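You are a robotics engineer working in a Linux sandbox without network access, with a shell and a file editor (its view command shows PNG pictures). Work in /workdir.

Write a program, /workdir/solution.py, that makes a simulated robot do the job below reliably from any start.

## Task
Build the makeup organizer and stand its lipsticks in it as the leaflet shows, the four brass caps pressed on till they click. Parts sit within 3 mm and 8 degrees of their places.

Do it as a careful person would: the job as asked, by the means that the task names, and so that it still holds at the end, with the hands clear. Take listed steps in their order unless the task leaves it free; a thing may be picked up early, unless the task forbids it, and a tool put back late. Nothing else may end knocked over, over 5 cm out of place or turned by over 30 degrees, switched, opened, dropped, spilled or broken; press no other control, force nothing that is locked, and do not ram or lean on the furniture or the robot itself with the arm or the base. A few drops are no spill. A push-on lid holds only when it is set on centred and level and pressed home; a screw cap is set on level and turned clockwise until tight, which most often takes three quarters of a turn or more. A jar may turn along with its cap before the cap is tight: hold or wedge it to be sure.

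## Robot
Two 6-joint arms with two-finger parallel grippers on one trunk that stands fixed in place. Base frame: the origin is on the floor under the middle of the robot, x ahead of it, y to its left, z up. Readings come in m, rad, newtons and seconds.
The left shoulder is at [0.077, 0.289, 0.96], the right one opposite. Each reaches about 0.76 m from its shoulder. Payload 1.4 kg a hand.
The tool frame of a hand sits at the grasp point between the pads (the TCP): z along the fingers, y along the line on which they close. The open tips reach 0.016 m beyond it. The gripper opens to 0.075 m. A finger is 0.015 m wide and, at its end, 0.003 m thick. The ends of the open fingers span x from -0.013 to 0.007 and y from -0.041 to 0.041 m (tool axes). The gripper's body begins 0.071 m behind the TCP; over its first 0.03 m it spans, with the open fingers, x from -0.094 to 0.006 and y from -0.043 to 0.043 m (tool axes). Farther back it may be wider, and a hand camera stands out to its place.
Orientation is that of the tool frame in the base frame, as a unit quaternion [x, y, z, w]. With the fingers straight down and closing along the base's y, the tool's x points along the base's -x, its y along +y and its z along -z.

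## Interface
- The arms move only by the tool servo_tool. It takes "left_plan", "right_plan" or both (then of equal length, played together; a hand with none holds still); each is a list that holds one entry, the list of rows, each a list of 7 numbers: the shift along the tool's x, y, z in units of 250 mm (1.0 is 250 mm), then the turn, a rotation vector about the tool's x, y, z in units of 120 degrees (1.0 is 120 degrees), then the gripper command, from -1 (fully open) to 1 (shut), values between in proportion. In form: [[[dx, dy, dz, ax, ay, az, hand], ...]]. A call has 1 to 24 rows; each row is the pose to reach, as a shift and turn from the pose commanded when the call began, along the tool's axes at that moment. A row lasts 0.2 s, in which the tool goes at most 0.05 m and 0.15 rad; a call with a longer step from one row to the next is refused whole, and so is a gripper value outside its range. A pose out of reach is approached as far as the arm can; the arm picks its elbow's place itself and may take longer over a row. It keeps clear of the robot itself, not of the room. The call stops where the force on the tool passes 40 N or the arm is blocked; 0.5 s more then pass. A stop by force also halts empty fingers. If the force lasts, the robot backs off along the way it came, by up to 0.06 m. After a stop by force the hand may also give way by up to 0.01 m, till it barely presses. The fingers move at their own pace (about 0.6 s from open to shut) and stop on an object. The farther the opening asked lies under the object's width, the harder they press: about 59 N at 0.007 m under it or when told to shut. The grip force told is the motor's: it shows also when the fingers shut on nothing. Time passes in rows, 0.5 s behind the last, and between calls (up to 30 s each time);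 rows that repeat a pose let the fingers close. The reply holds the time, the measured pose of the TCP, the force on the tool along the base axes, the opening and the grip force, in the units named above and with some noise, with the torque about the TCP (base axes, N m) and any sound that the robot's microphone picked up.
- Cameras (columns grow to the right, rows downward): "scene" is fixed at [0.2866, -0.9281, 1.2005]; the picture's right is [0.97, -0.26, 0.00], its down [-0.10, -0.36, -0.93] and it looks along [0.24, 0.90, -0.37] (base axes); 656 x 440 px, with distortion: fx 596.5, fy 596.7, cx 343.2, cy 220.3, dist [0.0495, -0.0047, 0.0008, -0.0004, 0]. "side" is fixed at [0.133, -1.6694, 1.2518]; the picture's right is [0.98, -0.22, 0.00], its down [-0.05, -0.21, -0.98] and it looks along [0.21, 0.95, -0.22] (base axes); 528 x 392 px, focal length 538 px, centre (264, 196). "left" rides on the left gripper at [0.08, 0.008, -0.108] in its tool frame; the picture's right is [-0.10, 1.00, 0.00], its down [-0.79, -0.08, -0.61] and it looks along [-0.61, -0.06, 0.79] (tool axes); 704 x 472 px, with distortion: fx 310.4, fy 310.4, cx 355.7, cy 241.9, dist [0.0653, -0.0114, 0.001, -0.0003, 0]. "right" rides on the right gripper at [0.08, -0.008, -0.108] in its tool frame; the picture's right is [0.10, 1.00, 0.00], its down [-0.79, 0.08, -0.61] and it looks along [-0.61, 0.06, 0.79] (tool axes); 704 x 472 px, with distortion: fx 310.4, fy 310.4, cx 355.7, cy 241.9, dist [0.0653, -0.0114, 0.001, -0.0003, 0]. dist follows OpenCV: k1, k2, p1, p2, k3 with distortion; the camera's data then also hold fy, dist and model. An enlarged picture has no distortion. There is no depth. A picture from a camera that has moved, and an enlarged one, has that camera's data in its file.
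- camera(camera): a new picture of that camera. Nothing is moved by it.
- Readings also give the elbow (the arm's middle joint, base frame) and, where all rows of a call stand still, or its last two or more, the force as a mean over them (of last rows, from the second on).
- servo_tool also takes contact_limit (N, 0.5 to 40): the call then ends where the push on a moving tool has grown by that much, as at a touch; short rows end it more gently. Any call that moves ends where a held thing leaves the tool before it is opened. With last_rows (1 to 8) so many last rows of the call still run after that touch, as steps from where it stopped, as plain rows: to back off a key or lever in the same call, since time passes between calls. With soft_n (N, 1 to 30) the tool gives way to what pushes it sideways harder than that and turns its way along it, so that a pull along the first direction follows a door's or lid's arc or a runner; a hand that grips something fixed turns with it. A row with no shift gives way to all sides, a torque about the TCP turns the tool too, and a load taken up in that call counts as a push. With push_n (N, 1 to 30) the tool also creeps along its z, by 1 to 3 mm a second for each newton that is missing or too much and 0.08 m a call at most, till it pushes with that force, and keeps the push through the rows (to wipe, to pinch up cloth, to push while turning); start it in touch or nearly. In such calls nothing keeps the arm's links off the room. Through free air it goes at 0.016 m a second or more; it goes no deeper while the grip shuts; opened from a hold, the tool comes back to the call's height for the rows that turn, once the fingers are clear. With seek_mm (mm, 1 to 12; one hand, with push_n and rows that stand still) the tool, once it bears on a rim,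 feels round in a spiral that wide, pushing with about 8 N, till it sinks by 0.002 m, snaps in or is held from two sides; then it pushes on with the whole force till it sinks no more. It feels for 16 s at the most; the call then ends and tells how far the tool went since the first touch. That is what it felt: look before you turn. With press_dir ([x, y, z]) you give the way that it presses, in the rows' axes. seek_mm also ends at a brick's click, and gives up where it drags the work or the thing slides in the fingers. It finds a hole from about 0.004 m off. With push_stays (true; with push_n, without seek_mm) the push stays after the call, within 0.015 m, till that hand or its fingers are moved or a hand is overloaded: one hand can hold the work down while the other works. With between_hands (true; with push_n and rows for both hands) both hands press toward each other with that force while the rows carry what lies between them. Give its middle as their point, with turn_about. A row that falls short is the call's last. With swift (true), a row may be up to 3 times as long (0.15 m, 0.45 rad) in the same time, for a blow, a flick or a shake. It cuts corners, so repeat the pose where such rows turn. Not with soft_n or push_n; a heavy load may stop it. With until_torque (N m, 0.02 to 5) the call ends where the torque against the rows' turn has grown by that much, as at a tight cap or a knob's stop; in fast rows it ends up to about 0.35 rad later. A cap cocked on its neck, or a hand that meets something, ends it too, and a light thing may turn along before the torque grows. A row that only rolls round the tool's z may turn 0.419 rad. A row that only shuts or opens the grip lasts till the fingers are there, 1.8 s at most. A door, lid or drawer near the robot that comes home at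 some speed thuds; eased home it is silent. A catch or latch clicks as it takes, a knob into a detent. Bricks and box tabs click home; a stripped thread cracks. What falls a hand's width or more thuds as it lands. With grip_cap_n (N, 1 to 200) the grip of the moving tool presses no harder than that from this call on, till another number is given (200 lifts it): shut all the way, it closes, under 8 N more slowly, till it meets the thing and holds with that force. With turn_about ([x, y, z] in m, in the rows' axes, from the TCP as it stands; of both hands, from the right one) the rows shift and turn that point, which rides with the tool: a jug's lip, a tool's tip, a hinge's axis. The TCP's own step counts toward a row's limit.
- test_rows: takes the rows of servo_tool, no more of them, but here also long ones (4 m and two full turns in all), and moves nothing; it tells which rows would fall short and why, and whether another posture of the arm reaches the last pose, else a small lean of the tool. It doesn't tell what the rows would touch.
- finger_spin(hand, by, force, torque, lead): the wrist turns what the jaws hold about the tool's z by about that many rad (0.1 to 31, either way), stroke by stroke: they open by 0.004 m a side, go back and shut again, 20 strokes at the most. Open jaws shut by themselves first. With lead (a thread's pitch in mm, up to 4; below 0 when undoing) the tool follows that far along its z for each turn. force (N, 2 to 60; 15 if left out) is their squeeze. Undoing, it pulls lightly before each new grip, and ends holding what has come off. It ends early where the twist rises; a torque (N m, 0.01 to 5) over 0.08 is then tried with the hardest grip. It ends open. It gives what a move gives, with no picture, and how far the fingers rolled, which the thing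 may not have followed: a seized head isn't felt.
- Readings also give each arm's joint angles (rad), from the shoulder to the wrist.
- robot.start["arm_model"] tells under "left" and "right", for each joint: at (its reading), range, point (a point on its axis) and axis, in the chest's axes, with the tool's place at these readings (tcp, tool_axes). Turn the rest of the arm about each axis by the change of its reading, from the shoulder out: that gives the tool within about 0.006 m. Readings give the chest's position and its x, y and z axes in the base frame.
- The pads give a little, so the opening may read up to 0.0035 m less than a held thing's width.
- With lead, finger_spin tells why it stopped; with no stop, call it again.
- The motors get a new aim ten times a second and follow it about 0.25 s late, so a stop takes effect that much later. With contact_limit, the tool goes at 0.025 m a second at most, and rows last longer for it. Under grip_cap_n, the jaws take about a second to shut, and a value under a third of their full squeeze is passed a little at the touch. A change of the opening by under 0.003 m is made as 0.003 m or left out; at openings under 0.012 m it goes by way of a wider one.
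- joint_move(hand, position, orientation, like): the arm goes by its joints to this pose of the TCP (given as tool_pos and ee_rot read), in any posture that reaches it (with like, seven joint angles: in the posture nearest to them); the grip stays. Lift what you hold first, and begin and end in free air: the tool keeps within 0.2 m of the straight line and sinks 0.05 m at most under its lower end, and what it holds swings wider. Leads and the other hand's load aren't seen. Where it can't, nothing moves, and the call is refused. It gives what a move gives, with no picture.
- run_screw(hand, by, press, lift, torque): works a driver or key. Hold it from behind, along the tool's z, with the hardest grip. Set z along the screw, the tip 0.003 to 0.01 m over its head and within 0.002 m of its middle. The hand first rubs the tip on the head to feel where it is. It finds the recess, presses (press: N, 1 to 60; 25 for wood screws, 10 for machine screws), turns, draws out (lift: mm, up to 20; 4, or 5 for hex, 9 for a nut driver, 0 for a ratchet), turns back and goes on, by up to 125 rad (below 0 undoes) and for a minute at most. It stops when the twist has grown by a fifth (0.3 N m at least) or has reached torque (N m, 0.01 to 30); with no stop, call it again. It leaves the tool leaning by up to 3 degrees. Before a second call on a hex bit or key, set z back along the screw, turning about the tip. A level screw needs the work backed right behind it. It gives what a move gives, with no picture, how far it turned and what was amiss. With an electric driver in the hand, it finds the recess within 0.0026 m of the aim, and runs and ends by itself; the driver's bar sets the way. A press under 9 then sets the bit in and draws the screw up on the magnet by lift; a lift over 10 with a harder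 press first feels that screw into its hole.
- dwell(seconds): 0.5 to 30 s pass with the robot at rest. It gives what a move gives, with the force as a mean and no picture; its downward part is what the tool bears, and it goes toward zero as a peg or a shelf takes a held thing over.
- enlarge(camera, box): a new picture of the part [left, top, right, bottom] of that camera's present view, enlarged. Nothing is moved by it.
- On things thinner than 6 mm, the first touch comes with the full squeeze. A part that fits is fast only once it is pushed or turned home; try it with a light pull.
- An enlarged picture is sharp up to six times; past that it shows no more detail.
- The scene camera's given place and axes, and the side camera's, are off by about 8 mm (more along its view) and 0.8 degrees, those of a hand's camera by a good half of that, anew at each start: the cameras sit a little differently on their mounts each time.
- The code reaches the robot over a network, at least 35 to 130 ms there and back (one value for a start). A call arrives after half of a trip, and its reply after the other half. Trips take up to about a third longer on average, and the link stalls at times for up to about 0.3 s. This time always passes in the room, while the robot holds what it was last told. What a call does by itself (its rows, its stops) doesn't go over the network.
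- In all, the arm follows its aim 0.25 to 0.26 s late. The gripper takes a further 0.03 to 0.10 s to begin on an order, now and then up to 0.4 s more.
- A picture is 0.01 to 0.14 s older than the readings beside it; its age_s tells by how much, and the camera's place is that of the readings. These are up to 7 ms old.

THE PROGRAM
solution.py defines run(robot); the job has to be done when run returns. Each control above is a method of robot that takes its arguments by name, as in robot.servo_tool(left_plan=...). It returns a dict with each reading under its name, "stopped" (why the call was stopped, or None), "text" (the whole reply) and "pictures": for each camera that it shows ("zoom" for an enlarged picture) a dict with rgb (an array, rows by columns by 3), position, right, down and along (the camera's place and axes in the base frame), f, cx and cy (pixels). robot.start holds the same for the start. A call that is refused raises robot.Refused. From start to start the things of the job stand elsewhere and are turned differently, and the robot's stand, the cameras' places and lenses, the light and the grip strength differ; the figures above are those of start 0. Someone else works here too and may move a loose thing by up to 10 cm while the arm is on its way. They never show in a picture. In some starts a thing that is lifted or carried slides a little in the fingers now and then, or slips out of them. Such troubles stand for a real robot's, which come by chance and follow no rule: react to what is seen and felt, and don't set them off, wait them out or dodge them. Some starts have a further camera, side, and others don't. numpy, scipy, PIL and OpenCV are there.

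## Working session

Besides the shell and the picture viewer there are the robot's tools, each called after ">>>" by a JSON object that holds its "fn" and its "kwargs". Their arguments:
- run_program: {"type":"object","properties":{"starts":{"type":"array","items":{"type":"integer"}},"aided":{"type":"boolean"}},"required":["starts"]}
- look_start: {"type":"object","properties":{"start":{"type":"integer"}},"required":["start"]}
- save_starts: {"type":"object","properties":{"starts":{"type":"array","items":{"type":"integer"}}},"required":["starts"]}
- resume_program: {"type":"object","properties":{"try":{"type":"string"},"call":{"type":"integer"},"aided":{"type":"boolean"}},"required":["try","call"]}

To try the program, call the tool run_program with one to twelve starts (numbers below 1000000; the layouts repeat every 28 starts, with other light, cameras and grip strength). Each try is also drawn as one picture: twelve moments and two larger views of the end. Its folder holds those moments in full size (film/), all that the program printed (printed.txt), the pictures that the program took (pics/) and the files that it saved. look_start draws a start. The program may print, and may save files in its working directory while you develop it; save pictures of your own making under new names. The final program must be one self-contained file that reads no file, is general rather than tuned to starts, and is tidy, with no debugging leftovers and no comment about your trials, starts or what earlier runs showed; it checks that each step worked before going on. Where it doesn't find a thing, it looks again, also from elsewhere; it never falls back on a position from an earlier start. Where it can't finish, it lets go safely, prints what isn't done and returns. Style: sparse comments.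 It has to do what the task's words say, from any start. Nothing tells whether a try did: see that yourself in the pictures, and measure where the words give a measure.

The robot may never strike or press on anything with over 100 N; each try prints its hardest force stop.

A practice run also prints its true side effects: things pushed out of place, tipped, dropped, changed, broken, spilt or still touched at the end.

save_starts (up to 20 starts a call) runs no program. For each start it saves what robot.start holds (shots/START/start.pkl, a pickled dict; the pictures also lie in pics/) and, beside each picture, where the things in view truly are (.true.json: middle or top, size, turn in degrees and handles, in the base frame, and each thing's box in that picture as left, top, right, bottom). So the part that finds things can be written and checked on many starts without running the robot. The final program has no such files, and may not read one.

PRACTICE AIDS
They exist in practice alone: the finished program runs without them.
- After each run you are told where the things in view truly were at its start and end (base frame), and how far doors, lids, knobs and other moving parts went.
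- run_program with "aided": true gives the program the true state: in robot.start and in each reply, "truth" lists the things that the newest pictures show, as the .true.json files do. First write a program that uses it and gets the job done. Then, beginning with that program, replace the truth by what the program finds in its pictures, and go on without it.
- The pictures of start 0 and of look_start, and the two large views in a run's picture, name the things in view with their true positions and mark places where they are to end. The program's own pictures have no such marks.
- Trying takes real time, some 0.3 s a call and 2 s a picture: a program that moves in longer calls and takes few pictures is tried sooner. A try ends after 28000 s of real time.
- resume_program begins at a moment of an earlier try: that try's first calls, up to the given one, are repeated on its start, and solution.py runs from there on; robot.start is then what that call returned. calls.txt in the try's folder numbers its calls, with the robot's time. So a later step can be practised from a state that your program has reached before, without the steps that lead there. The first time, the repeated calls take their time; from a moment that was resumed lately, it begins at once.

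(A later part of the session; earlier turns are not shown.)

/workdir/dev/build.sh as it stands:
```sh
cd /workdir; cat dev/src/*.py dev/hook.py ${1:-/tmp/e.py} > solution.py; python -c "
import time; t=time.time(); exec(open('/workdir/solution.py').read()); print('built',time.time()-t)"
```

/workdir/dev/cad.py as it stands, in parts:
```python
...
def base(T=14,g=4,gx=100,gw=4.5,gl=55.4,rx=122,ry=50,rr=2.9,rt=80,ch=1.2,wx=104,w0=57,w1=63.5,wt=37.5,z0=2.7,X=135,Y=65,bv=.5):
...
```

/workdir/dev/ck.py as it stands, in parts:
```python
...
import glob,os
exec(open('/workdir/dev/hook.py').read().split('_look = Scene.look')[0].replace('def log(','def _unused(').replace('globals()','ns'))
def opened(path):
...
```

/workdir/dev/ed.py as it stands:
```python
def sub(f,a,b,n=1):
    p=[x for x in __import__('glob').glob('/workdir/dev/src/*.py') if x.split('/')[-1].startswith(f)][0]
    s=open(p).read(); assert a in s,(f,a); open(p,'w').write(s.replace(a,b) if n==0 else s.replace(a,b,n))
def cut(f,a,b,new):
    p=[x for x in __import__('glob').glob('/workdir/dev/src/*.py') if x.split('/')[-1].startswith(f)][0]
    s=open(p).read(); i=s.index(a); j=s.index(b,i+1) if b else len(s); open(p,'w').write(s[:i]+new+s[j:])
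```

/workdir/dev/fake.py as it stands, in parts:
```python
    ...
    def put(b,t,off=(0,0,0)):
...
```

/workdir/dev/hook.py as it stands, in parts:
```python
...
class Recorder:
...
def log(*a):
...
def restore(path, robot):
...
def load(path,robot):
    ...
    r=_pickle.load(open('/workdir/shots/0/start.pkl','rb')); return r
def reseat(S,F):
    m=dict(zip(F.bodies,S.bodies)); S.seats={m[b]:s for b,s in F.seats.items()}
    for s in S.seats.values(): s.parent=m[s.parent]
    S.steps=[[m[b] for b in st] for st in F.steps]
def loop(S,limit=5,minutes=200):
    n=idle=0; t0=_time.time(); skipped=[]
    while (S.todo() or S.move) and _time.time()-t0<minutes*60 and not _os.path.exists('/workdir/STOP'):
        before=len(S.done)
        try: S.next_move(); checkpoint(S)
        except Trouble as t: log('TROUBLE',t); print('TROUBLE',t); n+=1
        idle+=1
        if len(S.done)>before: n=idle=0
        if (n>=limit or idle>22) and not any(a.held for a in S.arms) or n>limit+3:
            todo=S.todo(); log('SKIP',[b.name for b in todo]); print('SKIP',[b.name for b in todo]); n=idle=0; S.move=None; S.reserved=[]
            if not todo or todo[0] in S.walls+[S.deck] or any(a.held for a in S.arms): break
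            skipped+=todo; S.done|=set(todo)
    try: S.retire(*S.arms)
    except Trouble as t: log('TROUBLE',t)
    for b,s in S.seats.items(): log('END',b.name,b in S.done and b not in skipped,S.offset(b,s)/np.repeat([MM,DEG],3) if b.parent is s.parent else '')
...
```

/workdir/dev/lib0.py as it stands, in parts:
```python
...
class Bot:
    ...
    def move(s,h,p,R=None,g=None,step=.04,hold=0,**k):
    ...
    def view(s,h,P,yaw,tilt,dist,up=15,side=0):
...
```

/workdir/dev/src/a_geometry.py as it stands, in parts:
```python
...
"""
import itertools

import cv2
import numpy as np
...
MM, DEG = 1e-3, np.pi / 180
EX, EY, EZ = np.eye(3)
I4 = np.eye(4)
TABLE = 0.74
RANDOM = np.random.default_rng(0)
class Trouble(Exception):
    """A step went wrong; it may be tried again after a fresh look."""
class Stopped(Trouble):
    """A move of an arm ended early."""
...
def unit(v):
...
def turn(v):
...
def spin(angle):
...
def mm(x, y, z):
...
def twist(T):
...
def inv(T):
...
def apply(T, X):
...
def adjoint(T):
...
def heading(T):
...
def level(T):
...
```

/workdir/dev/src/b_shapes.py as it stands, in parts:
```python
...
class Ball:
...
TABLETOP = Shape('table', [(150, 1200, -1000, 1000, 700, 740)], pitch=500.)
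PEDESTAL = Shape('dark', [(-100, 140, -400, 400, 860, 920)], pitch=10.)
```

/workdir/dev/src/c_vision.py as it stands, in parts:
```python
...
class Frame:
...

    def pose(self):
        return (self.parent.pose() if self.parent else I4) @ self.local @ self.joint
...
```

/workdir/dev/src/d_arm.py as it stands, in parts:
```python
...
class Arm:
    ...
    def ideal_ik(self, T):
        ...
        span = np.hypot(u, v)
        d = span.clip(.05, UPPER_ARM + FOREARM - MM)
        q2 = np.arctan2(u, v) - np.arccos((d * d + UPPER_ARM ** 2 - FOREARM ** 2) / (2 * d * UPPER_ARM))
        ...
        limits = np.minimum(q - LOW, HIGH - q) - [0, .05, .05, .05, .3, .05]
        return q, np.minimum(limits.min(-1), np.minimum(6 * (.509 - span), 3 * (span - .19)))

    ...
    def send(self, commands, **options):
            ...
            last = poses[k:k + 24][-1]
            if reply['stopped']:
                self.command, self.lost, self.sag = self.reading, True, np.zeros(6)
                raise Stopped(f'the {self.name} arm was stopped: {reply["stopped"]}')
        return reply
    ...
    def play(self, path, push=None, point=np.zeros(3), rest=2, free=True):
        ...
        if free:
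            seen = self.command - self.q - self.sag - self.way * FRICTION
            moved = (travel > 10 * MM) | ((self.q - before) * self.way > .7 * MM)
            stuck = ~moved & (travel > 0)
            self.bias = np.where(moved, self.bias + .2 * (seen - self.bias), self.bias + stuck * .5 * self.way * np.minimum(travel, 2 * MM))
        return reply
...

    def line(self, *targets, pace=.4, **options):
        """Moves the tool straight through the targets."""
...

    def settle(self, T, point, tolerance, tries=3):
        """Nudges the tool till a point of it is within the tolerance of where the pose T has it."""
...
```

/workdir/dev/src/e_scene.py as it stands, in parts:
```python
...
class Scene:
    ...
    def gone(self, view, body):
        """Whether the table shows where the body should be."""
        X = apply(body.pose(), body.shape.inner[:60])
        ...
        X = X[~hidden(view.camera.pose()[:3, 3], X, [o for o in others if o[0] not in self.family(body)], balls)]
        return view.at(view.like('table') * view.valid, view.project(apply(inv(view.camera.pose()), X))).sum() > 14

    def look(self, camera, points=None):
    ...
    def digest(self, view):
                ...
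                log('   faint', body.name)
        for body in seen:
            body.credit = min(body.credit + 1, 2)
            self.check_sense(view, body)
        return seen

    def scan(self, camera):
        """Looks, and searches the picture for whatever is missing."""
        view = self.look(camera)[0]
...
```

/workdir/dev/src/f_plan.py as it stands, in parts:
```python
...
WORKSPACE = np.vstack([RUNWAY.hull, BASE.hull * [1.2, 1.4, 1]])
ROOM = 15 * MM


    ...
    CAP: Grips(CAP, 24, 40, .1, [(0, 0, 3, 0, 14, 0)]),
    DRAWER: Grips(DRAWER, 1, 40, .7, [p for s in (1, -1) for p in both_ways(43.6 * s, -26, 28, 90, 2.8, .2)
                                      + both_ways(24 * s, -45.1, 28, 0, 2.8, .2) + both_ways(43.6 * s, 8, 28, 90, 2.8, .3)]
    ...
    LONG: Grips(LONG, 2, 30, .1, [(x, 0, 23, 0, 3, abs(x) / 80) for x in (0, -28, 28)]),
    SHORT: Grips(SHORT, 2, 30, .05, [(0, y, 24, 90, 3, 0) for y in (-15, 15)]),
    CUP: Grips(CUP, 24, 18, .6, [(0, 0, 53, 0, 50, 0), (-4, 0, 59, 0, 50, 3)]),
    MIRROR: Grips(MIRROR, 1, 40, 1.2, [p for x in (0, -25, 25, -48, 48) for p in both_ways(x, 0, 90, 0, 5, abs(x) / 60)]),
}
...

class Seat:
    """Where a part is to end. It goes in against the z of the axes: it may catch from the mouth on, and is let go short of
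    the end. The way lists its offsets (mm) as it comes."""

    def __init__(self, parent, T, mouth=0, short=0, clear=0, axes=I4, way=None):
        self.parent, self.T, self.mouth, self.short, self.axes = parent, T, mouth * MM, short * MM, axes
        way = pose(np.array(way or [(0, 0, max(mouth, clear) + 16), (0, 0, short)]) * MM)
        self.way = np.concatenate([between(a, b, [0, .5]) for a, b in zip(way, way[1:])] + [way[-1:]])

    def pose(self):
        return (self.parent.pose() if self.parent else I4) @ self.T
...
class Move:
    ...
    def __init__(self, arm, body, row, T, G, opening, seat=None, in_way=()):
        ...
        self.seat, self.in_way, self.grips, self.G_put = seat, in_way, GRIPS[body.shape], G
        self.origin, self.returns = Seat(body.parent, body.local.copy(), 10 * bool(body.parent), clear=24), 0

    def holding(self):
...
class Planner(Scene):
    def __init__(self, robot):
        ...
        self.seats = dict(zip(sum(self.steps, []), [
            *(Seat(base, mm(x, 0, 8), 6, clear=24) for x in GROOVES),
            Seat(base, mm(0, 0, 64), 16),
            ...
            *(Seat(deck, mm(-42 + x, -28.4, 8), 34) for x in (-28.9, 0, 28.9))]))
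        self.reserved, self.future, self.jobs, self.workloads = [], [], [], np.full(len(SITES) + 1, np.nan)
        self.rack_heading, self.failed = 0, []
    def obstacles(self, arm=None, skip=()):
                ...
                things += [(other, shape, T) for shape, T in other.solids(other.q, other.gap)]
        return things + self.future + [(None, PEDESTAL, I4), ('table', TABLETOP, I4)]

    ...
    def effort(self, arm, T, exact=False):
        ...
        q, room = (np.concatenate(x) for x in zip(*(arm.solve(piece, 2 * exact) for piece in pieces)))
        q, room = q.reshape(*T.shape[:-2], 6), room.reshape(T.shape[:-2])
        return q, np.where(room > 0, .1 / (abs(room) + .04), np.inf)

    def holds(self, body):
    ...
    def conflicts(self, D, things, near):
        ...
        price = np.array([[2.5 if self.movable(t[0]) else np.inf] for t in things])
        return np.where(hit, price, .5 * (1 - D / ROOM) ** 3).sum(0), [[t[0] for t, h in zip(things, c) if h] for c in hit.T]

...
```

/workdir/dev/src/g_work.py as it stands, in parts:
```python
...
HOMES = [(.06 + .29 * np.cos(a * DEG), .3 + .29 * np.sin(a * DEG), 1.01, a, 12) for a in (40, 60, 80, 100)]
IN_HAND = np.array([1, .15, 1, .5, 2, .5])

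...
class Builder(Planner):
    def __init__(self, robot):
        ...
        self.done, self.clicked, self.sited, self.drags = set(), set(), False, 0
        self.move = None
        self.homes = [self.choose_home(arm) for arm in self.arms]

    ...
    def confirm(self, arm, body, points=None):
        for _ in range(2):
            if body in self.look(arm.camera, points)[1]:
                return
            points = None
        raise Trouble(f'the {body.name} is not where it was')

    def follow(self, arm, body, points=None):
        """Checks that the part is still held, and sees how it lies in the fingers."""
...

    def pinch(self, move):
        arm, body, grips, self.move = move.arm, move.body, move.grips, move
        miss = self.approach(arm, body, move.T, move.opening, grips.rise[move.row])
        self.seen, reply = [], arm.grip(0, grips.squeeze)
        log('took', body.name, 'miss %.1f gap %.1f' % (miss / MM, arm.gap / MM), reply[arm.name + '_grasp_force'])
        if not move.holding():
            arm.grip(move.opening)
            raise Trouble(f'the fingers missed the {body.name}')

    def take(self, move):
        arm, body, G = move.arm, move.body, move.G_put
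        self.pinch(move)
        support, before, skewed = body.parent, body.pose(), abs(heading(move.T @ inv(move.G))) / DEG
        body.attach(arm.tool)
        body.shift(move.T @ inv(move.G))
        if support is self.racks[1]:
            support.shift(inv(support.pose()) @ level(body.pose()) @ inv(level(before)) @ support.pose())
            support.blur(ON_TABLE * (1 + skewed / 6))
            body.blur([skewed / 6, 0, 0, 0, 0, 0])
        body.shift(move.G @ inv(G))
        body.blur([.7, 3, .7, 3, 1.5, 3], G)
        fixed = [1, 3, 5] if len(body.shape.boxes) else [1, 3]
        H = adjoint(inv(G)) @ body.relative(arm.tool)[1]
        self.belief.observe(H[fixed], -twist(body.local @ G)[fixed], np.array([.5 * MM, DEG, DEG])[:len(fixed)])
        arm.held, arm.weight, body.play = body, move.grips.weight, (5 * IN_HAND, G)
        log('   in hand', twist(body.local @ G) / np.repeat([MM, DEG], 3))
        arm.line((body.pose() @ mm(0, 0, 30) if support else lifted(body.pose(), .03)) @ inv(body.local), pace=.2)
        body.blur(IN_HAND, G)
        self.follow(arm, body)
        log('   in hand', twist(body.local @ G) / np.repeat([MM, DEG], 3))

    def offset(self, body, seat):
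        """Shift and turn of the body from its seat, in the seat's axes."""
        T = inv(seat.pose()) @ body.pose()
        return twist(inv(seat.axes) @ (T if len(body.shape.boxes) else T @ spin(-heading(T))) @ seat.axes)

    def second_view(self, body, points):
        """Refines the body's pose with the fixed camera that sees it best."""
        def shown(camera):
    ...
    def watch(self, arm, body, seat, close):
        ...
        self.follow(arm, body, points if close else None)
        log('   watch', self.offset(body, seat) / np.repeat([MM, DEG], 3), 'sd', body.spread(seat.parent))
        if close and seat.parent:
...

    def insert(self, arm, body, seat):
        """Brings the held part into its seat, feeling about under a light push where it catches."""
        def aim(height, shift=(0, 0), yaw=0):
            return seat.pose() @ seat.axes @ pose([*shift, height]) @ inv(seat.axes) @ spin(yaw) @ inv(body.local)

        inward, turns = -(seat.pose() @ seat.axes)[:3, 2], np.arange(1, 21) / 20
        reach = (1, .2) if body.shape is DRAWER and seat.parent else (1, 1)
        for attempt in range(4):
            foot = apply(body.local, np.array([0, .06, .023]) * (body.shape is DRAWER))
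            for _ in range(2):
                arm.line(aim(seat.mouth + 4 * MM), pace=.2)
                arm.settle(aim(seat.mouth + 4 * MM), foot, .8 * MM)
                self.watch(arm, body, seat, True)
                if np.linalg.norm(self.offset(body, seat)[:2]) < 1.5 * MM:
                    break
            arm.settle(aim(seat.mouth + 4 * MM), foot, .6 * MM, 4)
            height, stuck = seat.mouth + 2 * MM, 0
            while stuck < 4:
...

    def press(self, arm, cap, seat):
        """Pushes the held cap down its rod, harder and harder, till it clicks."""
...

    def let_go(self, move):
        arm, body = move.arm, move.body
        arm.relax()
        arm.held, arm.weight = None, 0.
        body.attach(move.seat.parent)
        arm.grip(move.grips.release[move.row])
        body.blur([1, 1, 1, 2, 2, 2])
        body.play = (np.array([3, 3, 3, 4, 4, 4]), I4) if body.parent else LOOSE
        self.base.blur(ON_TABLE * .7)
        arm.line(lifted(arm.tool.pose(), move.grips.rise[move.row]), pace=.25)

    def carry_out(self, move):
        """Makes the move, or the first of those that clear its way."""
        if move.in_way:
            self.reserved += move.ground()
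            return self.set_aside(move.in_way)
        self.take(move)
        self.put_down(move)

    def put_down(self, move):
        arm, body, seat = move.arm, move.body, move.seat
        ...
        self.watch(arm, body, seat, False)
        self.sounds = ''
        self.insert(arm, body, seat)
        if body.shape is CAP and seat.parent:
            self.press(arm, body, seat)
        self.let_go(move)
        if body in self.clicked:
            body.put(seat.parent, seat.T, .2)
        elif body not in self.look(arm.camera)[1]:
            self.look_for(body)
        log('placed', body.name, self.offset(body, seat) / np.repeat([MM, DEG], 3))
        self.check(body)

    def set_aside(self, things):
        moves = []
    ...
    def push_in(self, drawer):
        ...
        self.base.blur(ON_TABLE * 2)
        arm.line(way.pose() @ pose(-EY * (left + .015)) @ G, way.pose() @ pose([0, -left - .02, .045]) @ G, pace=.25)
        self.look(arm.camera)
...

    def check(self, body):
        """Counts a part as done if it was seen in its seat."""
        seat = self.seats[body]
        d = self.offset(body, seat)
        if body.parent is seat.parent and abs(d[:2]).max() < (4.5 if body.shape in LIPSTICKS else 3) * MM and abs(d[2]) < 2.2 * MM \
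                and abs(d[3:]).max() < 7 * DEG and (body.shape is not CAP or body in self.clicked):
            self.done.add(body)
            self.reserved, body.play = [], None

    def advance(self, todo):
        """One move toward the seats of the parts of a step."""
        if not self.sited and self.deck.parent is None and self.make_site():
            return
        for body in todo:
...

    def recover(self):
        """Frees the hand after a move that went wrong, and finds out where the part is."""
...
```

View /tmp/m.png

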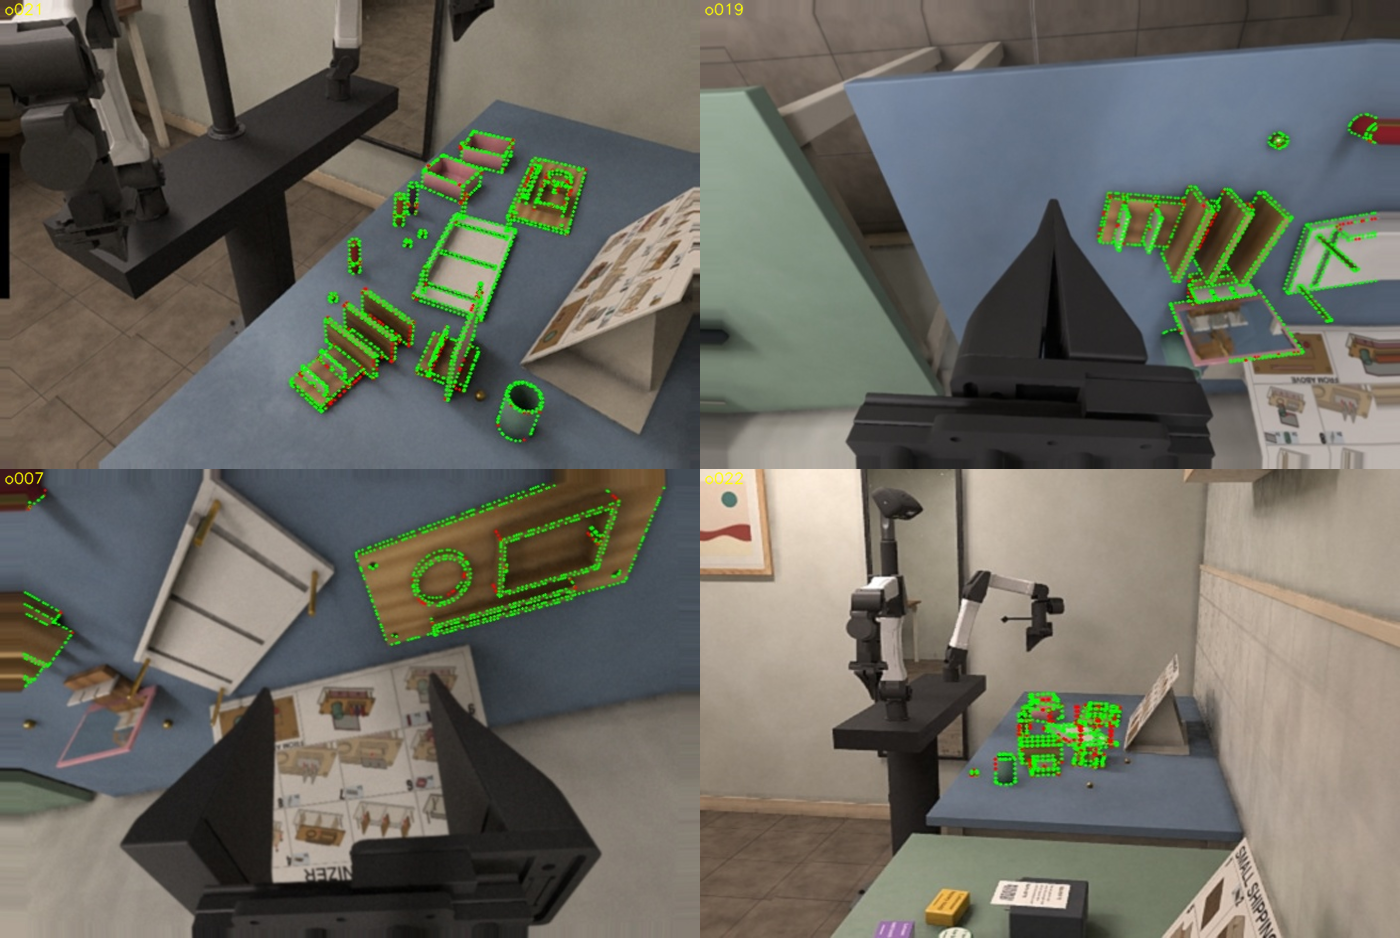

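```bash
cd /workdir; cp -r dev/src dev/src_021; cat > /tmp/p1.py <<'E'
from ed import *
# ---- arm
sub('d_',"d = span.clip(.05, UPPER_ARM + FOREARM - MM)","d = span.clip(.05, .511)")
sub('d_',"6 * (.509 - span)","6 * (.505 - span)")
sub('d_',"""            if reply['stopped']:
                self.command, self.lost, self.sag = self.reading, True, np.zeros(6)
                raise Stopped(f'the {self.name} arm was stopped: {reply["stopped"]}')""",
"""            if reply['stopped'] or 'out of reach' in reply['text']:
                self.command, self.lost, self.sag = self.reading, True, np.zeros(6)
                raise Stopped(f'the {self.name} arm was stopped: {reply["stopped"] or "out of reach"}')""")
sub('d_',"seen = self.command - self.q - self.sag - self.way * FRICTION","news = (self.command - self.q - self.sag - self.way * FRICTION - self.bias).clip(-3 * MM, 3 * MM)")
sub('d_',"self.bias = np.where(moved, self.bias + .2 * (seen - self.bias), self.bias + stuck * .5 * self.way * np.minimum(travel, 2 * MM))",
 "self.bias = self.bias + np.where(moved, .2 * news, stuck * .5 * self.way * np.minimum(travel, 2 * MM))")
cut('d_',"    def line(self","    def settle",'''    def line(self, *targets, pace=.4, strict=True, **options):
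        """Moves the tool straight through the targets; unless strict, as near to them as the arm can."""
        corners = [self.tool.pose(), *targets]
        q, room = self.solve(np.concatenate([between(a, b, np.arange(1, 7) / 6) for a, b in zip(corners, corners[1:])]))
        if strict and room.min() < -.035:
            raise Trouble(f'out of the {self.name} arm\\'s reach')
        return self.glide(q.clip(LOW + .02, HIGH - .02), pace, **options)

    def rise(self, height):
        self.line(lifted(self.tool.pose(), height), pace=.25, strict=False)

''')
sub('b_',"PEDESTAL = Shape('dark', [(-100, 140, -400, 400, 860, 920)], pitch=10.)",
"PEDESTAL = Shape('dark', [(-100, 155, -500, 500, 700, 900), (-100, 140, -400, 400, 900, 920)], pitch=15.)\nSHOULDER = Shape('dark', [(-80, 70, -60, 60, -60, 80)], pitch=15.)")
# ---- scene
sub('e_',"""        for body in seen:
            body.credit = min(body.credit + 1, 2)
            self.check_sense(view, body)
""","""        for body in seen:
            body.credit = min(body.credit + 1, 2)
            self.check_sense(view, body)
        for a, b in itertools.permutations(self.caps, 2):
            if a.known and b.parent is None and np.linalg.norm(a.pose()[:3, 3] - b.pose()[:3, 3]) < .011:
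                b.known = False
""")
sub('e_','''        """Whether the table shows where the body should be."""''','''        """Whether something else shows where the body should be."""''')
sub('e_',"""        return view.at(view.like('table') * view.valid, view.project(apply(inv(view.camera.pose()), X))).sum() > 14
""","""        u = view.project(apply(inv(view.camera.pose()), X))
        others = ('table', 'wood', 'white') if body.shape in LIPSTICKS + [CUP] else ('table',)
        return view.at(np.max([view.like(colour) for colour in others], 0) * view.valid, u).sum() > 14 + 4 * len(others[1:])
""")
# ---- plan
for n in ('WALL, 2','CAP, 24','DRAWER, 1','MIRROR, 1'): sub('f_',f"Grips({n}, 40,",f"Grips({n}, 200,")
for n in ('LONG, 2','SHORT, 2'): sub('f_',f"Grips({n}, 30,",f"Grips({n}, 200,")
cut('f_',"class Seat:","    def pose(self)",'''class Seat:
    """Where a part is to end, and its play there. It goes in against the z of the axes: it may catch from the mouth on,
    and is let go short of the end. The way lists its offsets as it comes. All in mm and degrees."""

    def __init__(self, parent, T, mouth=0, play=(30, 30, .2, .2, .2, 30), short=0, clear=0, axes=I4, way=None):
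        self.parent, self.T, self.mouth, self.play, self.short, self.axes = parent, T, mouth * MM, play, short * MM, axes
        way = pose(np.array(way or [(0, 0, max(mouth, clear) + 16), (0, 0, short)]) * MM)
        self.way = np.concatenate([between(a, b, [0, .5]) for a, b in zip(way, way[1:])] + [way[-1:]])

''')
sub('f_',"""        self.origin, self.returns = Seat(body.parent, body.local.copy(), 10 * bool(body.parent), clear=24), 0
""","""        self.origin, self.returns = None, 0
""")
cut('f_',"            *(Seat(base, mm(x, 0, 8)","        self.reserved, self.future",'''            *(Seat(base, mm(x, 0, 8), 6, (.5, .5, 1.5, 1.5, 4, .5), clear=24) for x in GROOVES),
            Seat(base, mm(0, 0, 64), 16, (.5, .5, .4, .3, .3, .3)),
            *(Seat(base, mm(x, y, 72), 8, (.3, .3, .3, .5, .5, 30)) for x, y in RODS),
            *(Seat(base, mm(x, -5.4, 15.2), 122, (1, 10, .5, 1, .5, 1.5), 56, axes=turn(EX * 90 * DEG),
                   way=[(0, -140, 14), (0, -128, 0), (0, -56, 0)]) for x in (50, -50)),
            Seat(deck, mm(-42, -14, 8), 22, (.3, .3, .3, 1, .3, .3)),
            *(Seat(deck, mm(-42 + x, -14, 8), 34, (.3, .3, .3, .5, 1, 5)) for x in (14.4, -14.4)),
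            Seat(deck, mm(58, -12, 8), 9.6, (.5, .5, .3, .5, .5, 30)), Seat(deck, mm(0, 46, 8), 16, (.5, .3, .3, 1.5, .3, .3)),
            *(Seat(deck, mm(-42 + x, -28.4, 8), 34, (4, 4, .2, .3, .3, 30), way=[(0, -28, 56), (0, 0, 46), (0, 0, 0)])
              for x in (-28.9, 0, 28.9))]))
''')
sub('f_',"""        return things + self.future + [(None, PEDESTAL, I4), ('table', TABLETOP, I4)]""",
"""        things += [(None, SHOULDER, pose(other.shoulder)) for other in self.arms]
        return things + self.future + [(None, PEDESTAL, I4), ('table', TABLETOP, I4)]""")
sub('f_',"""        q, room = q.reshape(*T.shape[:-2], 6), room.reshape(T.shape[:-2])
""","""        q, room = q.reshape(*T.shape[:-2], 6), room.reshape(T.shape[:-2])
        room = np.minimum(room, 6 * (PEDESTAL.outside(apply(T, BULGES)).min(-1) - .04))
""")
sub('f_',"ROOM = 15 * MM\n","BULGES = np.array([(-44, 0, -166), (80, 0, -115)]) * MM\nROOM = 15 * MM\n")
sub('f_',"""        return np.where(hit, price, .5 * (1 - D / ROOM) ** 3).sum(0),""","""        tight = np.array([[t[0] in self.lipsticks + self.walls] for t in things]) * (1 - D / (5 * MM)).clip(0) * 2
        return np.where(hit, price, .5 * (1 - D / ROOM) ** 3 + tight).sum(0),""")
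E
PYTHONPATH=dev python /tmp/p1.py
cat > dev/src/f_tfit.py <<'E'


# ---------------------------------------------------------------- fitting a part in

ALONG, ACROSS, YAW = np.eye(6)[[0, 1, 5]]
# Length, bearing from the leading corner to the other, and tilt of the plates that go in corner first.
LEAD_IN = {WALL: (.11, -90 * DEG, 3 * DEG), LONG: (.083, 0, 5 * DEG), MIRROR: (.14, 0, 3 * DEG)}


class Fitting:
    """A held part on its way into a seat. Its state is the shift and turn of a frame on it from that frame's place."""

    def __init__(self, arm, body, seat, attempt):
        self.arm, self.body, self.seat, self.attempt = arm, body, seat, attempt
        self.aim, self.push, self.span = np.array([0, 0, seat.mouth + 5 * MM, 0, 0, 0]), np.zeros(3), 0
        self.frame, self.lever = mm(0, 60, 23) @ seat.axes if seat.short else I4, body.shape.radius
        if body.shape in LEAD_IN:
            self.lever, bearing, tilt = LEAD_IN[body.shape]
            self.aim[[0, 4]] = 5 * MM, -tilt
            frames = spin(bearing + np.pi * np.arange(2 - (body.shape is WALL))) @ pose(-EX * self.lever / 2)
            self.frame = frames[arm.solve(self.tool(self.aim, frames))[1].argmax()]
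        self.foot = apply(body.local, self.frame[:3, 3])

    def state(self):
        return twist(inv(self.seat.pose() @ self.frame) @ self.body.pose() @ self.frame)

    def height(self, axis):
        state = self.state()
        return state[axis] + max(-state[4] * self.span, 0)

    def tool(self, state, frame=None):
        frame = self.frame if frame is None else frame
        return self.seat.pose() @ frame @ pose(state[:3]) @ turn(state[3:]) @ inv(self.body.local @ frame)

    def drive(self, state, rest=2):
        axes = (self.seat.pose() @ self.frame)[:3, :3]
        self.arm.play([self.arm.solve(self.tool(state))[0]], axes @ self.push, self.foot, rest, free=False)
        log('     drive', state / np.repeat([MM, DEG], 3), self.state() / np.repeat([MM, DEG], 3))

    def rub(self, axis, point, swept):
        """Slides the caught part toward a state under a light push; True if it gets past the catch."""
        now, top, scale = self.state(), self.height(axis), np.array([1, 1, 1, 1, 1, self.lever])
        target = np.where(swept, now, self.aim)
        target[axis] = now[axis] - 5 * MM
        ahead = miss = (point - now) * swept * scale
        for k in range(7):
            target += unit(miss) / scale * (1.5 + .3 * k) * MM
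            self.drive(target, 1)
            if self.height(axis) < top - 1.5 * MM:
                self.aim = np.where(swept, self.state(), self.aim)
                return True
            miss = (point - self.state()) * swept * scale
            if miss @ unit(ahead) < .3 * MM:
                break
        return False

    def waypoints(self, sweeps):
        for sweep in sweeps:
            yield self.aim
            sweep = sweep / [1, 1, 1, 1, 1, self.lever] * (2.5 + .8 * self.attempt) * MM
            yield from self.aim + np.outer((1, -1) if (self.aim - self.state()) @ sweep > 0 else (-1, 1), sweep)

    def advance(self, axis, enough, end, *sweeps):
        """Lowers one coordinate toward the end till it is low enough. Where the part catches, it is swept about."""
        points, caught = iter(()), np.inf
        while self.height(axis) > enough:
            before, target = self.height(axis), self.aim.copy()
            target[axis] = max(self.state()[axis] - 8 * MM, end)
            wanted = self.state()[axis] - target[axis]
            self.drive(target)
            if self.height(axis) < max(before - max(wanted / 3, MM), enough):
                continue
            if self.height(axis) < caught - 4 * MM:
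                points, caught = self.waypoints(sweeps), self.height(axis)
            if not any(self.rub(axis, point, np.any(sweeps, 0)) for point in points):
                log('   caught', axis, self.state() / np.repeat([MM, DEG], 3))
                return False
        self.aim[axis] = self.state()[axis] - MM
        log('   passed', axis, self.state() / np.repeat([MM, DEG], 3))
        return True

    def lead_in(self):
        """One corner goes in and along to the slot's end; then the other is swung over the slot."""
        mouth = self.seat.mouth
        if not self.advance(2, mouth - 2.8 * MM, mouth - 6 * MM, ACROSS):
            return False
        if self.body.shape is not LONG:
            self.aim[1] = self.state()[1]
        self.aim[2] = max(self.state()[2], mouth - 5 * MM) - MM
        self.push = -EX * .8
        self.advance(0, 1.2 * MM, -2 * MM, *[ACROSS] * (self.body.shape is LONG))
        self.aim[[0, 1, 4]] = -MM, self.state()[1], -min(mouth / 2.4, 4 * MM) / self.lever
        self.span = self.lever
        self.advance(2, mouth - min(mouth / 3, 3.5 * MM), mouth - 10 * MM, YAW)
        self.aim[[0, 4]], self.push = (self.state()[0] + .3 * MM, 0), np.zeros(3)
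        return True

    def run(self):
        """True if the part went in."""
        seat, shape = self.seat, self.body.shape
        sweeps = [ALONG, ACROSS] if shape in (SHORT, DRAWER) or self.attempt % 2 == 0 else [(ALONG + s * ACROSS) * .7 for s in (1, -1)]
        if shape in LEAD_IN and not self.lead_in() or shape is SHORT and not self.advance(2, 19.5 * MM, 0, ACROSS, ALONG):
            return False
        sweeps = [YAW] if shape in LEAD_IN else [] if shape in LIPSTICKS or not seat.mouth else sweeps + [YAW] * (shape is DECK)
        enough = seat.short + min((seat.mouth - seat.short) * .55, 12 * MM)
        if seat.mouth and not self.advance(2, enough, seat.short - 3 * MM, *sweeps):
            return False
        if shape in LIPSTICKS and seat.parent:
            self.advance(2, 6 * MM, 3 * MM)
            self.aim[2] = 2 * MM
            self.arm.settle(self.tool(self.aim), self.foot, .8 * MM, 4)
        elif shape is not CAP or not seat.parent:
            self.advance(2, seat.short + .6 * MM, seat.short - 3 * MM)
        return True
E
cat > /tmp/p2.py <<'E'
from ed import *
cut('g_',"    def pinch(self","    def offset(self",'''    def pinch(self, move):
        arm, body, grips, rack, self.move = move.arm, move.body, move.grips, self.racks[1], move
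        miss = self.approach(arm, body, move.T, move.opening, grips.rise[move.row])
        self.seen, reply = [], arm.grip(0, grips.squeeze)
        log('took', body.name, 'miss %.1f gap %.1f' % (miss / MM, arm.gap / MM), reply[arm.name + '_grasp_force'])
        if body.parent is rack:
            held, skewed = body.pose() @ move.T @ inv(move.G), abs(heading(move.T @ inv(move.G))) / DEG
            rack.shift(inv(rack.pose()) @ level(held) @ inv(level(body.pose())) @ rack.pose())
            body.shift(inv(body.pose()) @ held)
            rack.blur(ON_TABLE * (1 + skewed / 6))
            body.blur([skewed / 8, 0, 0, 0, 0, 0])
        if not move.holding():
            arm.grip(move.opening)
            raise Trouble(f'the fingers missed the {body.name}')

    def take(self, move):
        arm, body, G = move.arm, move.body, move.G_put
        self.pinch(move)
        self.done.discard(body)
        body.shift(move.G @ inv(G))
        if body.parent in self.racks:
            move.origin = Seat(body.parent, level(body.local), 9.3, (8, 8, .5, 8, 8, 3), clear=24)
        else:
            move.origin = self.seats[body] if body.parent else Seat(None, body.local.copy(), clear=24)
        body.attach(arm.tool)
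        body.blur([.7, 3, .7, 3, 1.5, 3], G)
        fixed = [1, 3, 5] if len(body.shape.boxes) else [1, 3]
        H = adjoint(inv(G)) @ body.relative(arm.tool)[1]
        self.belief.observe(H[fixed], -twist(body.local @ G)[fixed], np.array([.5 * MM, DEG, DEG])[:len(fixed)])
        arm.held, arm.weight, body.play = body, move.grips.weight, (5 * IN_HAND, G)
        log('   in hand', twist(body.local @ G) / np.repeat([MM, DEG], 3))
        up = body.pose()[:3, 2] * max(.03, move.origin.mouth + .012) if move.origin.parent else EZ * .03
        arm.line(pose(up) @ arm.tool.pose(), pace=.2, strict=False)
        body.blur(IN_HAND, G)
        self.follow(arm, body)
        log('   in hand', twist(body.local @ G) / np.repeat([MM, DEG], 3))

''')
sub('g_',"""        log('   watch', self.offset""","""        if not close and seat.parent and not set(self.seen) & set(self.family(self.base)):
            self.confirm(arm, seat.parent)
        log('   watch', self.offset""")
cut('g_',"    def insert(self","    def press(self",'''    def insert(self, arm, body, seat):
        """Lines the held part up in front of its seat by sight, and feels it in."""
        for attempt in range(4):
            fitting = Fitting(arm, body, seat, attempt)
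            for _ in range(2 if seat.parent else 0):
                arm.line(*seat.poses()[2:-2] @ inv(body.local) if not attempt + _ and body.shape in LIPSTICKS else (),
                         fitting.tool(fitting.aim), pace=.2, strict=False)
                self.watch(arm, body, seat, True)
                if np.linalg.norm((fitting.state() - fitting.aim)[:2]) < 2.5 * MM:
                    break
            arm.settle(fitting.tool(fitting.aim), fitting.foot, .8 * MM, 3)
            if fitting.run():
                return
            self.base.blur(ON_TABLE * 1.5)
        raise Trouble(f'the {body.name} did not go in')

''')
cut('g_',"    def let_go(self","    def carry_out(self",'''    def let_go(self, move):
        """Opens the fingers as far as there is room, and leaves the part to come to rest in its seat."""
        arm, body, seat, grips = move.arm, move.body, move.seat, move.grips
        arm.relax()
        gaps = np.minimum(grips.release[move.row] + np.arange(4) * 3 * MM, OPEN)
        tools = lifted(arm.tool.pose(), np.repeat([0, .01, .02], len(gaps)))
        room = distances(hand(tools, np.tile(gaps, 3)), self.obstacles(None, [body])[:-1], ROOM).reshape(-1, len(gaps)).min(0)
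        arm.held, arm.weight = None, 0.
        body.attach(seat.parent)
        arm.grip(gaps[np.minimum(room, (gaps - grips.width[move.row]) / 2).argmax()])
        miss = twist(inv(seat.poses()[-1]) @ body.pose())
        body.blur([1, 1, 1 + abs(miss[2]) / MM, 2, 2, 2])
        self.belief.observe(body.relative(seat.parent)[1], -miss, seat.play * np.repeat([MM, DEG], 3))
        body.play = (np.array([3, 3, 3, 4, 4, 4]), I4) if seat.parent else LOOSE
        self.base.blur(ON_TABLE * .7)
        for other in self.done:
            other.blur(STIRRED.get(other.shape, 0))
        arm.rise(grips.rise[move.row])

''')
sub('g_',"IN_HAND = np","STIRRED = {WALL: (0, 0, 0, 0, 1, 0), SHORT: (0, 0, 0, 0, 0, 2), **dict.fromkeys(LIPSTICKS, (1, 1, 0, .3, .3, 0))}\nIN_HAND = np")
sub('g_',"""        if body in self.clicked:
            body.put(seat.parent, seat.T, .2)
        elif body not in self.look(arm.camera)[1]:""","""        if body not in self.clicked and body not in self.look(arm.camera)[1]:""")
sub('g_',"""        self.check(body)

    def set_aside""","""        for part in self.done | {body}:
            self.check(part)

    def set_aside""")
sub('g_',"way.pose() @ pose([0, -left - .02, .045]) @ G, pace=.25)","way.pose() @ pose([0, -left - .02, .045]) @ G, pace=.25, strict=False)")
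cut('g_',"    def check(self","    def advance(self",'''    def check(self, body):
        """Counts a part as done while it is seen in its seat."""
        seat = self.seats[body]
        d, lenient = self.offset(body, seat), body in self.done or self.tries[body] > 2
        if body.known and body.parent is seat.parent and np.linalg.norm(d[:2]) < (2.6 + .5 * lenient) * MM and abs(d[2]) < 2.2 * MM \\
                and abs(d[3:]).max() < (6.5 + lenient) * DEG and (body.shape is not CAP or body in self.clicked):
            self.reserved = self.reserved if body in self.done else []
            self.done.add(body)
            body.play = (np.multiply(STIRRED[body.shape], 3), I4) if body.shape in STIRRED else None
        elif body.shape in STIRRED and not (body.shape is WALL and self.deck in self.done):
            self.done.discard(body)

''')
sub('g_',"        self.move = None\n        self.homes","        self.move, self.tries, self.sought = None, Counter(), set()\n        self.homes")
sub('a_',"import itertools\n","import itertools\nfrom collections import Counter\n")
sub('g_',"""        self.sounds = ''
        self.insert""","""        self.sounds = ''
        self.tries[body] += 1
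        self.insert""")
cut('g_',"    def recover(self",None,'''    def unload(self, move):
        """Gets rid of a part that didn't arrive: into its seat after all, back where it was, or down on the spot."""
        arm, body, way = move.arm, move.body, move.seat.poses()
        move.returns += 1
        if np.linalg.norm(body.pose()[:3, 3] - way[-1, :3, 3]) < np.linalg.norm(way[0, :3, 3] - way[-1, :3, 3]):
            arm.line(*way[[len(way) - 3, 0]] @ inv(body.local), pace=.15, strict=False, free=False)
        for camera in (arm.camera, self.fixed[0]):
            self.scan(camera)
        if move.returns > 4:
            move.seat = Seat(None, lifted(level(body.pose()), TABLE - body.pose()[2, 3]))
            Fitting(arm, body, move.seat, 0).advance(2, MM, -3 * MM)
            return self.let_go(move)
        if move.returns > 1 + (body.shape in PLATES) or not self.base.known:
            move.seat = move.origin
        self.put_down(move)

    def recover(self):
        """Frees the hand after a move that went wrong, and finds out where the part is."""
        move, self.reserved = self.move, []
        arm, body = move.arm, move.body
        self.failed.append((arm, body, move.row))
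        if arm.lost:
            arm.take_command()
        if arm.held and move.holding():
            self.unload(move)
        elif arm.held:
            arm.held, arm.weight = None, 0.
            self.lose(body)
            self.look_for(body)
        elif body not in self.seen:
            self.look_for(body)
        if body in self.seats:
            self.check(body)

    def todo(self):
        return next(filter(None, ([b for b in step if b not in self.done] for step in self.steps)), [])

    def next_move(self):
        lost = {b for b in self.bodies if not b.known and b.parent is None}
        if self.move:
            self.recover()
        elif lost - self.sought or any(not b.known for b in self.todo() + [self.base]):
            self.sought = lost
            self.search(SURVEY + SECOND_LOOKS)
            if any(not b.known for b in self.todo() + [self.base]):
                raise Trouble('a part is not to be found')
        else:
            self.sought &= lost
            self.advance(self.todo())
        self.move = None
''')
E
PYTHONPATH=dev python /tmp/p2.py; sh dev/build.sh; cat dev/fake.py | head -30
```

```text
built 1.3486614227294922
# builds a scene from the true start positions, for offline planning
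import sys,pickle; sys.path.insert(0,'/workdir/dev')
from core import *
from truth import things
ns=load_src(); ns['log']=lambda *a:None; globals().update({k:v for k,v in ns.items() if not k.startswith('__')})
def scene(s):
    class R: start=pickle.load(open(f'/workdir/shots/{s}/start.pkl','rb'))
    S=Builder(R); T=things(s); g=lambda n:[t for t in T if n in t['name']]
    def put(b,t,off=(0,0,0)):
        b.put(None,pose([*t['centre'][:2],TABLE])@spin(t['yaw']*DEG)@mm(*off),0); b.known=True; b.credit=2
    put(S.base,g('base')[0]); put(S.deck,g('deck')[0]); put(S.cup,g('cup')[0])
    for b,t in zip(S.drawers,g('drawer')): put(b,t)
    for b in S.lipsticks:
        for t in g(b.name.split()[0]+' lip'): put(b,t)
    for b,t in zip(S.caps,g('cap')): put(b,t)
    w=np.mean([t['centre'][:2] for t in g('wall')],0); sh=np.mean([t['centre'][:2] for t in g('short')],0); d=sh-w
    S.racks[0].put(None,pose([*w,TABLE])@spin(np.arctan2(d[1],d[0]))@mm(-45,0,0),0)
    m=np.array(g('mirror')[0]['centre'][:2]); l=np.array(g('long')[0]['centre'][:2]); d=m-l
    S.racks[1].put(None,pose([*l,TABLE])@spin(np.arctan2(d[1],d[0])),0)
    for r in S.racks:
        for b in S.family(r): b.known=True; b.credit=2
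    S.bare[:]=(GRID[...,0]>.28)&(GRID[...,0]<.9)&(abs(GRID[...,1])<.72)
    for a in S.arms: a.note(a.solve(station(a,*HOMES[0]))[0])
    return S
```

```bash
cd /workdir; cat > /tmp/p3.py <<'E'
from ed import *
cut('g_',"            for _ in range(2 if seat.parent else 0):","            arm.settle(fitting",'''            for _ in range(2):
                arm.line(fitting.tool(fitting.aim), pace=.2, strict=False)
                if seat.parent:
                    self.watch(arm, body, seat, True)
                if np.linalg.norm((fitting.state() - fitting.aim)[:2]) < 2.5 * MM:
                    break
''')
sub('g_',"not set(self.seen) & set(self.family(self.base)):","not set(self.seen) & {seat.parent, seat.parent.parent}:")
sub('g_',"""        d, lenient = self.offset(body, seat), body in self.done or self.tries[body] > 2
""","""        d, leeway = self.offset(body, seat), .25 * self.tries[body] + .5 * (body in self.done)
""")
sub('g_',"(2.6 + .5 * lenient) * MM","(2.3 + leeway) * MM")
sub('g_',"(6.5 + lenient) * DEG","(6 + leeway) * DEG")
E
PYTHONPATH=dev python /tmp/p3.py
python - <<'E'
s=open('/workdir/dev/hook.py').read()
a=s.index('def reseat'); b=s.index('def loop')
s=s[:a]+'''def reseat(S,F):
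    m=dict(zip(F.bodies,S.bodies)); new=list(F.seats.values())
    for s in new: s.parent=m[s.parent]
    S.seats={b:min(new,key=lambda n:abs(n.T-s.T).max()) for b,s in S.seats.items()}
    S.steps=[[m[b] for b in st] for st in F.steps]; S.jobs=[]; S.workloads[:]=np.nan
def which(robot,paths):
    q=np.r_[robot.start['left_tool_pos'],robot.start['right_tool_pos']]
    def far(p):
        S=restore('/workdir/runs/'+p,robot); return abs(np.concatenate([a.chain(a.reading,a.nominal)[6][:3,3] for a in S.arms])-q).max()
    S,F=load(min(paths,key=far),robot); reseat(S,F); return S
def perturb(size):
    init=Fitting.__init__
    def new(s,arm,body,seat,attempt):
        init(s,arm,body,seat,attempt)
        if seat.parent and body.shape not in LIPSTICKS:
            d=RANDOM.choice([-1,1],3)*RANDOM.uniform(.5,1,3)*size*MM*[1,1,.7/s.lever]; s.aim[[0,1,5]]+=d; log('   perturbed',d/[MM,MM,DEG])
    Fitting.__init__=new
'''+s[b:]
s=s.replace("def loop(S,limit=5,minutes=200):","def loop(S,limit=5,minutes=200,until=lambda S:False):").replace("while (S.todo() or S.move) and","while (S.todo() or S.move) and not until(S) and")
open('/workdir/dev/hook.py','w').write(s)
E
for s in 2 3 1 10 14; do echo == $s; grep -E "^(plan|CHECKPOINT|placed|dragged)" runs/021_start$s/log.txt | awk '/^plan/{p=$2" "$3} /^dragged/{p="drag"} /^CHECK/{printf "%s:%s ", p,$2; p=""}'; echo; done
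```

```text
== 2
:22 drag:39 wall right:117 wall left:146 wall right:182 purple lipstick:203 wall left:240 
== 3
:23 red lipstick:46 orange lipstick:112 cap left:139 drag:157 wall right:187 wall right:210 wall right:218 wall right:253 deck left:280 cap left:306 cap left:329 cap left:363 red lipstick:453 purple lipstick:484 cap right:521 drawer left:565 :576 drawer left:616 :625 long divider:668 short divider:707 short divider:741 cup right:804 mirror right:842 
== 1
:23 orange lipstick:44 cap left:70 drag:87 wall right:116 cap left:139 wall right:168 wall right:197 deck left:236 cap left:263 cap right:294 cap left:301 cap left:334 cap left:361 drawer left:444 :454 drawer left:484 :497 long divider:594 long divider:633 long divider:851 short divider:1065 cup right:1096 mirror left:1135 purple lipstick:1174 purple lipstick:1257 purple lipstick:1286 red lipstick:1320 orange lipstick:1360 
== 10
:22 wall right:51 red lipstick:76 cap right:101 drag:115 wall right:145 wall right:173 deck left:204 cap right:210 cap right:240 cap left:278 cap right:307 cap left:345 orange lipstick:377 drawer left:380 drawer left:415 :429 drawer left:476 :486 long divider:588 long divider:693 short divider:735 short divider:795 cup right:837 purple lipstick:1109 orange lipstick:1146 orange lipstick:1184 red lipstick:1226 
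== 14
:23 orange lipstick:118 orange lipstick:199 orange lipstick:224 cap right:233 cap right:257 drag:276 wall right:304 wall right:337 
```

```bash
cd /workdir; cat > /tmp/e.py <<'E'
def run(robot):
    cv2.setNumThreads(1)
    robot=Recorder(robot); S=which(robot,['021_start2/ck40.pkl','021_start3/ck626.pkl']); perturb(2.2)
    first=len(S.done)<3
    loop(S,3,25,lambda S: first and S.deck in S.done)
E
sh dev/build.sh
```

```text
built 1.0703516006469727
```

>>> {"fn": "resume_program", "kwargs": {"try": "021_start2", "call": 39, "aided": true}}

```text
start 2: the program ran to its end; ended at 171 s after 40 calls; force stops 0; side effects: none; picture: runs/026_start2/film.png
truly, at the start (base frame, m): organizer base middle [0.536, 0.067, 0.78], turned 177.0 degrees; bamboo wall panel middle [0.521, -0.049, 0.773], turned -91.0 degrees; bamboo wall panel middle [0.521, -0.094, 0.773], turned -91.0 degrees; bamboo wall panel middle [0.52, -0.139, 0.773], turned -91.0 degrees; organizer deck middle [0.642, 0.336, 0.755], turned -87.0 degrees; small pink drawer middle [0.531, 0.586, 0.763], turned 87.0 degrees; small pink drawer middle [0.43, 0.408, 0.763], turned -57.0 degrees; long divider middle [0.64, -0.156, 0.762], turned -27.0 degrees; short divider middle [0.52, -0.179, 0.762], turned -91.0 degrees; short divider middle [0.519, -0.219, 0.762], turned -91.0 degrees; framed mirror panel middle [0.676, -0.174, 0.8], turned -117.0 degrees; green brush cup middle [0.508, -0.351, 0.777], turned 83.0 degrees; red lipstick tube middle [0.526, 0.302, 0.778], turned 31.0 degrees; purple lipstick tube middle [0.373, -0.099, 0.778], turned -54.0 degrees; orange lipstick tube middle [0.43, -0.053, 0.778], turned 18.0 degrees; brass rod cap middle [0.529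, 0.186, 0.747], turned -133.0 degrees
truly, at the end (base frame, m): organizer base middle [0.484, 0.059, 0.78], turned 179.0 degrees; bamboo wall panel middle [0.521, -0.049, 0.773], turned -91.0 degrees; bamboo wall panel middle [0.521, -0.094, 0.773], turned -91.0 degrees; bamboo wall panel middle [0.511, -0.139, 0.773], turned -91.0 degrees; organizer deck middle [0.642, 0.336, 0.755], turned -87.0 degrees; small pink drawer middle [0.531, 0.586, 0.763], turned 87.0 degrees; small pink drawer middle [0.43, 0.408, 0.763], turned -57.0 degrees; long divider middle [0.64, -0.156, 0.762], turned -27.0 degrees; short divider middle [0.52, -0.179, 0.762], turned -91.0 degrees; short divider middle [0.519, -0.219, 0.762], turned -91.0 degrees; framed mirror panel middle [0.676, -0.174, 0.8], turned -117.0 degrees; green brush cup middle [0.508, -0.351, 0.777], turned 83.0 degrees; red lipstick tube middle [0.526, 0.302, 0.778], turned 31.0 degrees; purple lipstick tube middle [0.373, -0.099, 0.778], turned -54.0 degrees; orange lipstick tube middle [0.43, -0.053, 0.778], turned 18.0 degrees; brass rod cap middle [0.529, 0.186, 0.747], turned -133.0 degrees
TROUBLE no free route for the right arm
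TROUBLE no free route for the right arm
TROUBLE no free route for the right arm
SKIP ['wall', 'wall', 'wall']
not done: ['wall', 'wall', 'wall', 'deck', 'cap', 'cap', 'cap', 'cap', 'drawer', 'drawer', 'long divider', 'short divider', 'short divider', 'cup', 'mirror', 'red lipstick', 'purple lipstick', 'orange lipstick']
```

```bash
cd /workdir; cat runs/026_start2/log.txt | cut -c1-150 | head -12; cat > /tmp/a.py <<'E'
exec(open('/workdir/dev/ck.py').read())
S,F=opened('/workdir/runs/021_start2/ck40.pkl')
for a in S.arms:
  for q in (a.q,a.solve(S.homes[S.arms.index(a)])[0]):
    things=S.obstacles(a); sol=a.solids(q[None],OPEN)
    print(a.name,q.round(2),a.chain(q)[6][:3,3].round(2))
    for k,s in enumerate(sol):
        D=distances([s],things,.025)[:,0]
        if D.min()<.02: print('  ',k,D.argmin()-len(things),D.min().round(3))
E
python /tmp/a.py
```

```text
site: stay 28.8 best 28.8 ideal 28.8
plan wall right row 19 tilt 10 skew 0 0 cost 0.5 0.5 0.9 seat []
  look right base 0.83/368 deck 0.73/36 wall rac 0.78/360 mirror r 0.87/33 wall 0.78/164 wall 0.89/109 wall 0.94/156 short di 0.80/72 short di 0.89/84
   faint orange lipstick
  picture 43
  look right base 0.77/325 deck 0.82/31 wall rac 0.74/387 mirror r 0.88/34 wall 0.74/178 wall 0.91/102 wall 0.87/185 short di 0.81/74 short di 0.87/85
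   faint orange lipstick
  picture 45
took wall miss 1.4 gap 7.0 57.8
   in hand [-0.55  0.01 -0.76  0.    0.04  0.01]
  look right base 0.80/350 deck 0.78/31 wall rac 0.79/356 mirror r 0.52/39 wall 0.75/176 wall 0.81/141 wall 0.89/106 short di 0.81/77 short di 0.86/85
   refit orange lipstick
left [0.75 0.67 1.63 0.36 1.96 0.57] [ 0.44 -0.    0.82]
   1 -23 0.002
   3 -4 0.007
left [-0.69  0.06  1.65  1.23  1.57 -0.06] [0.28 0.49 1.01]
right [-0.69  0.04  1.66  1.21  1.58  0.03] [ 0.28 -0.49  1.01]
right [-0.69  0.04  1.66  1.21  1.57  0.02] [ 0.28 -0.49  1.01]
```

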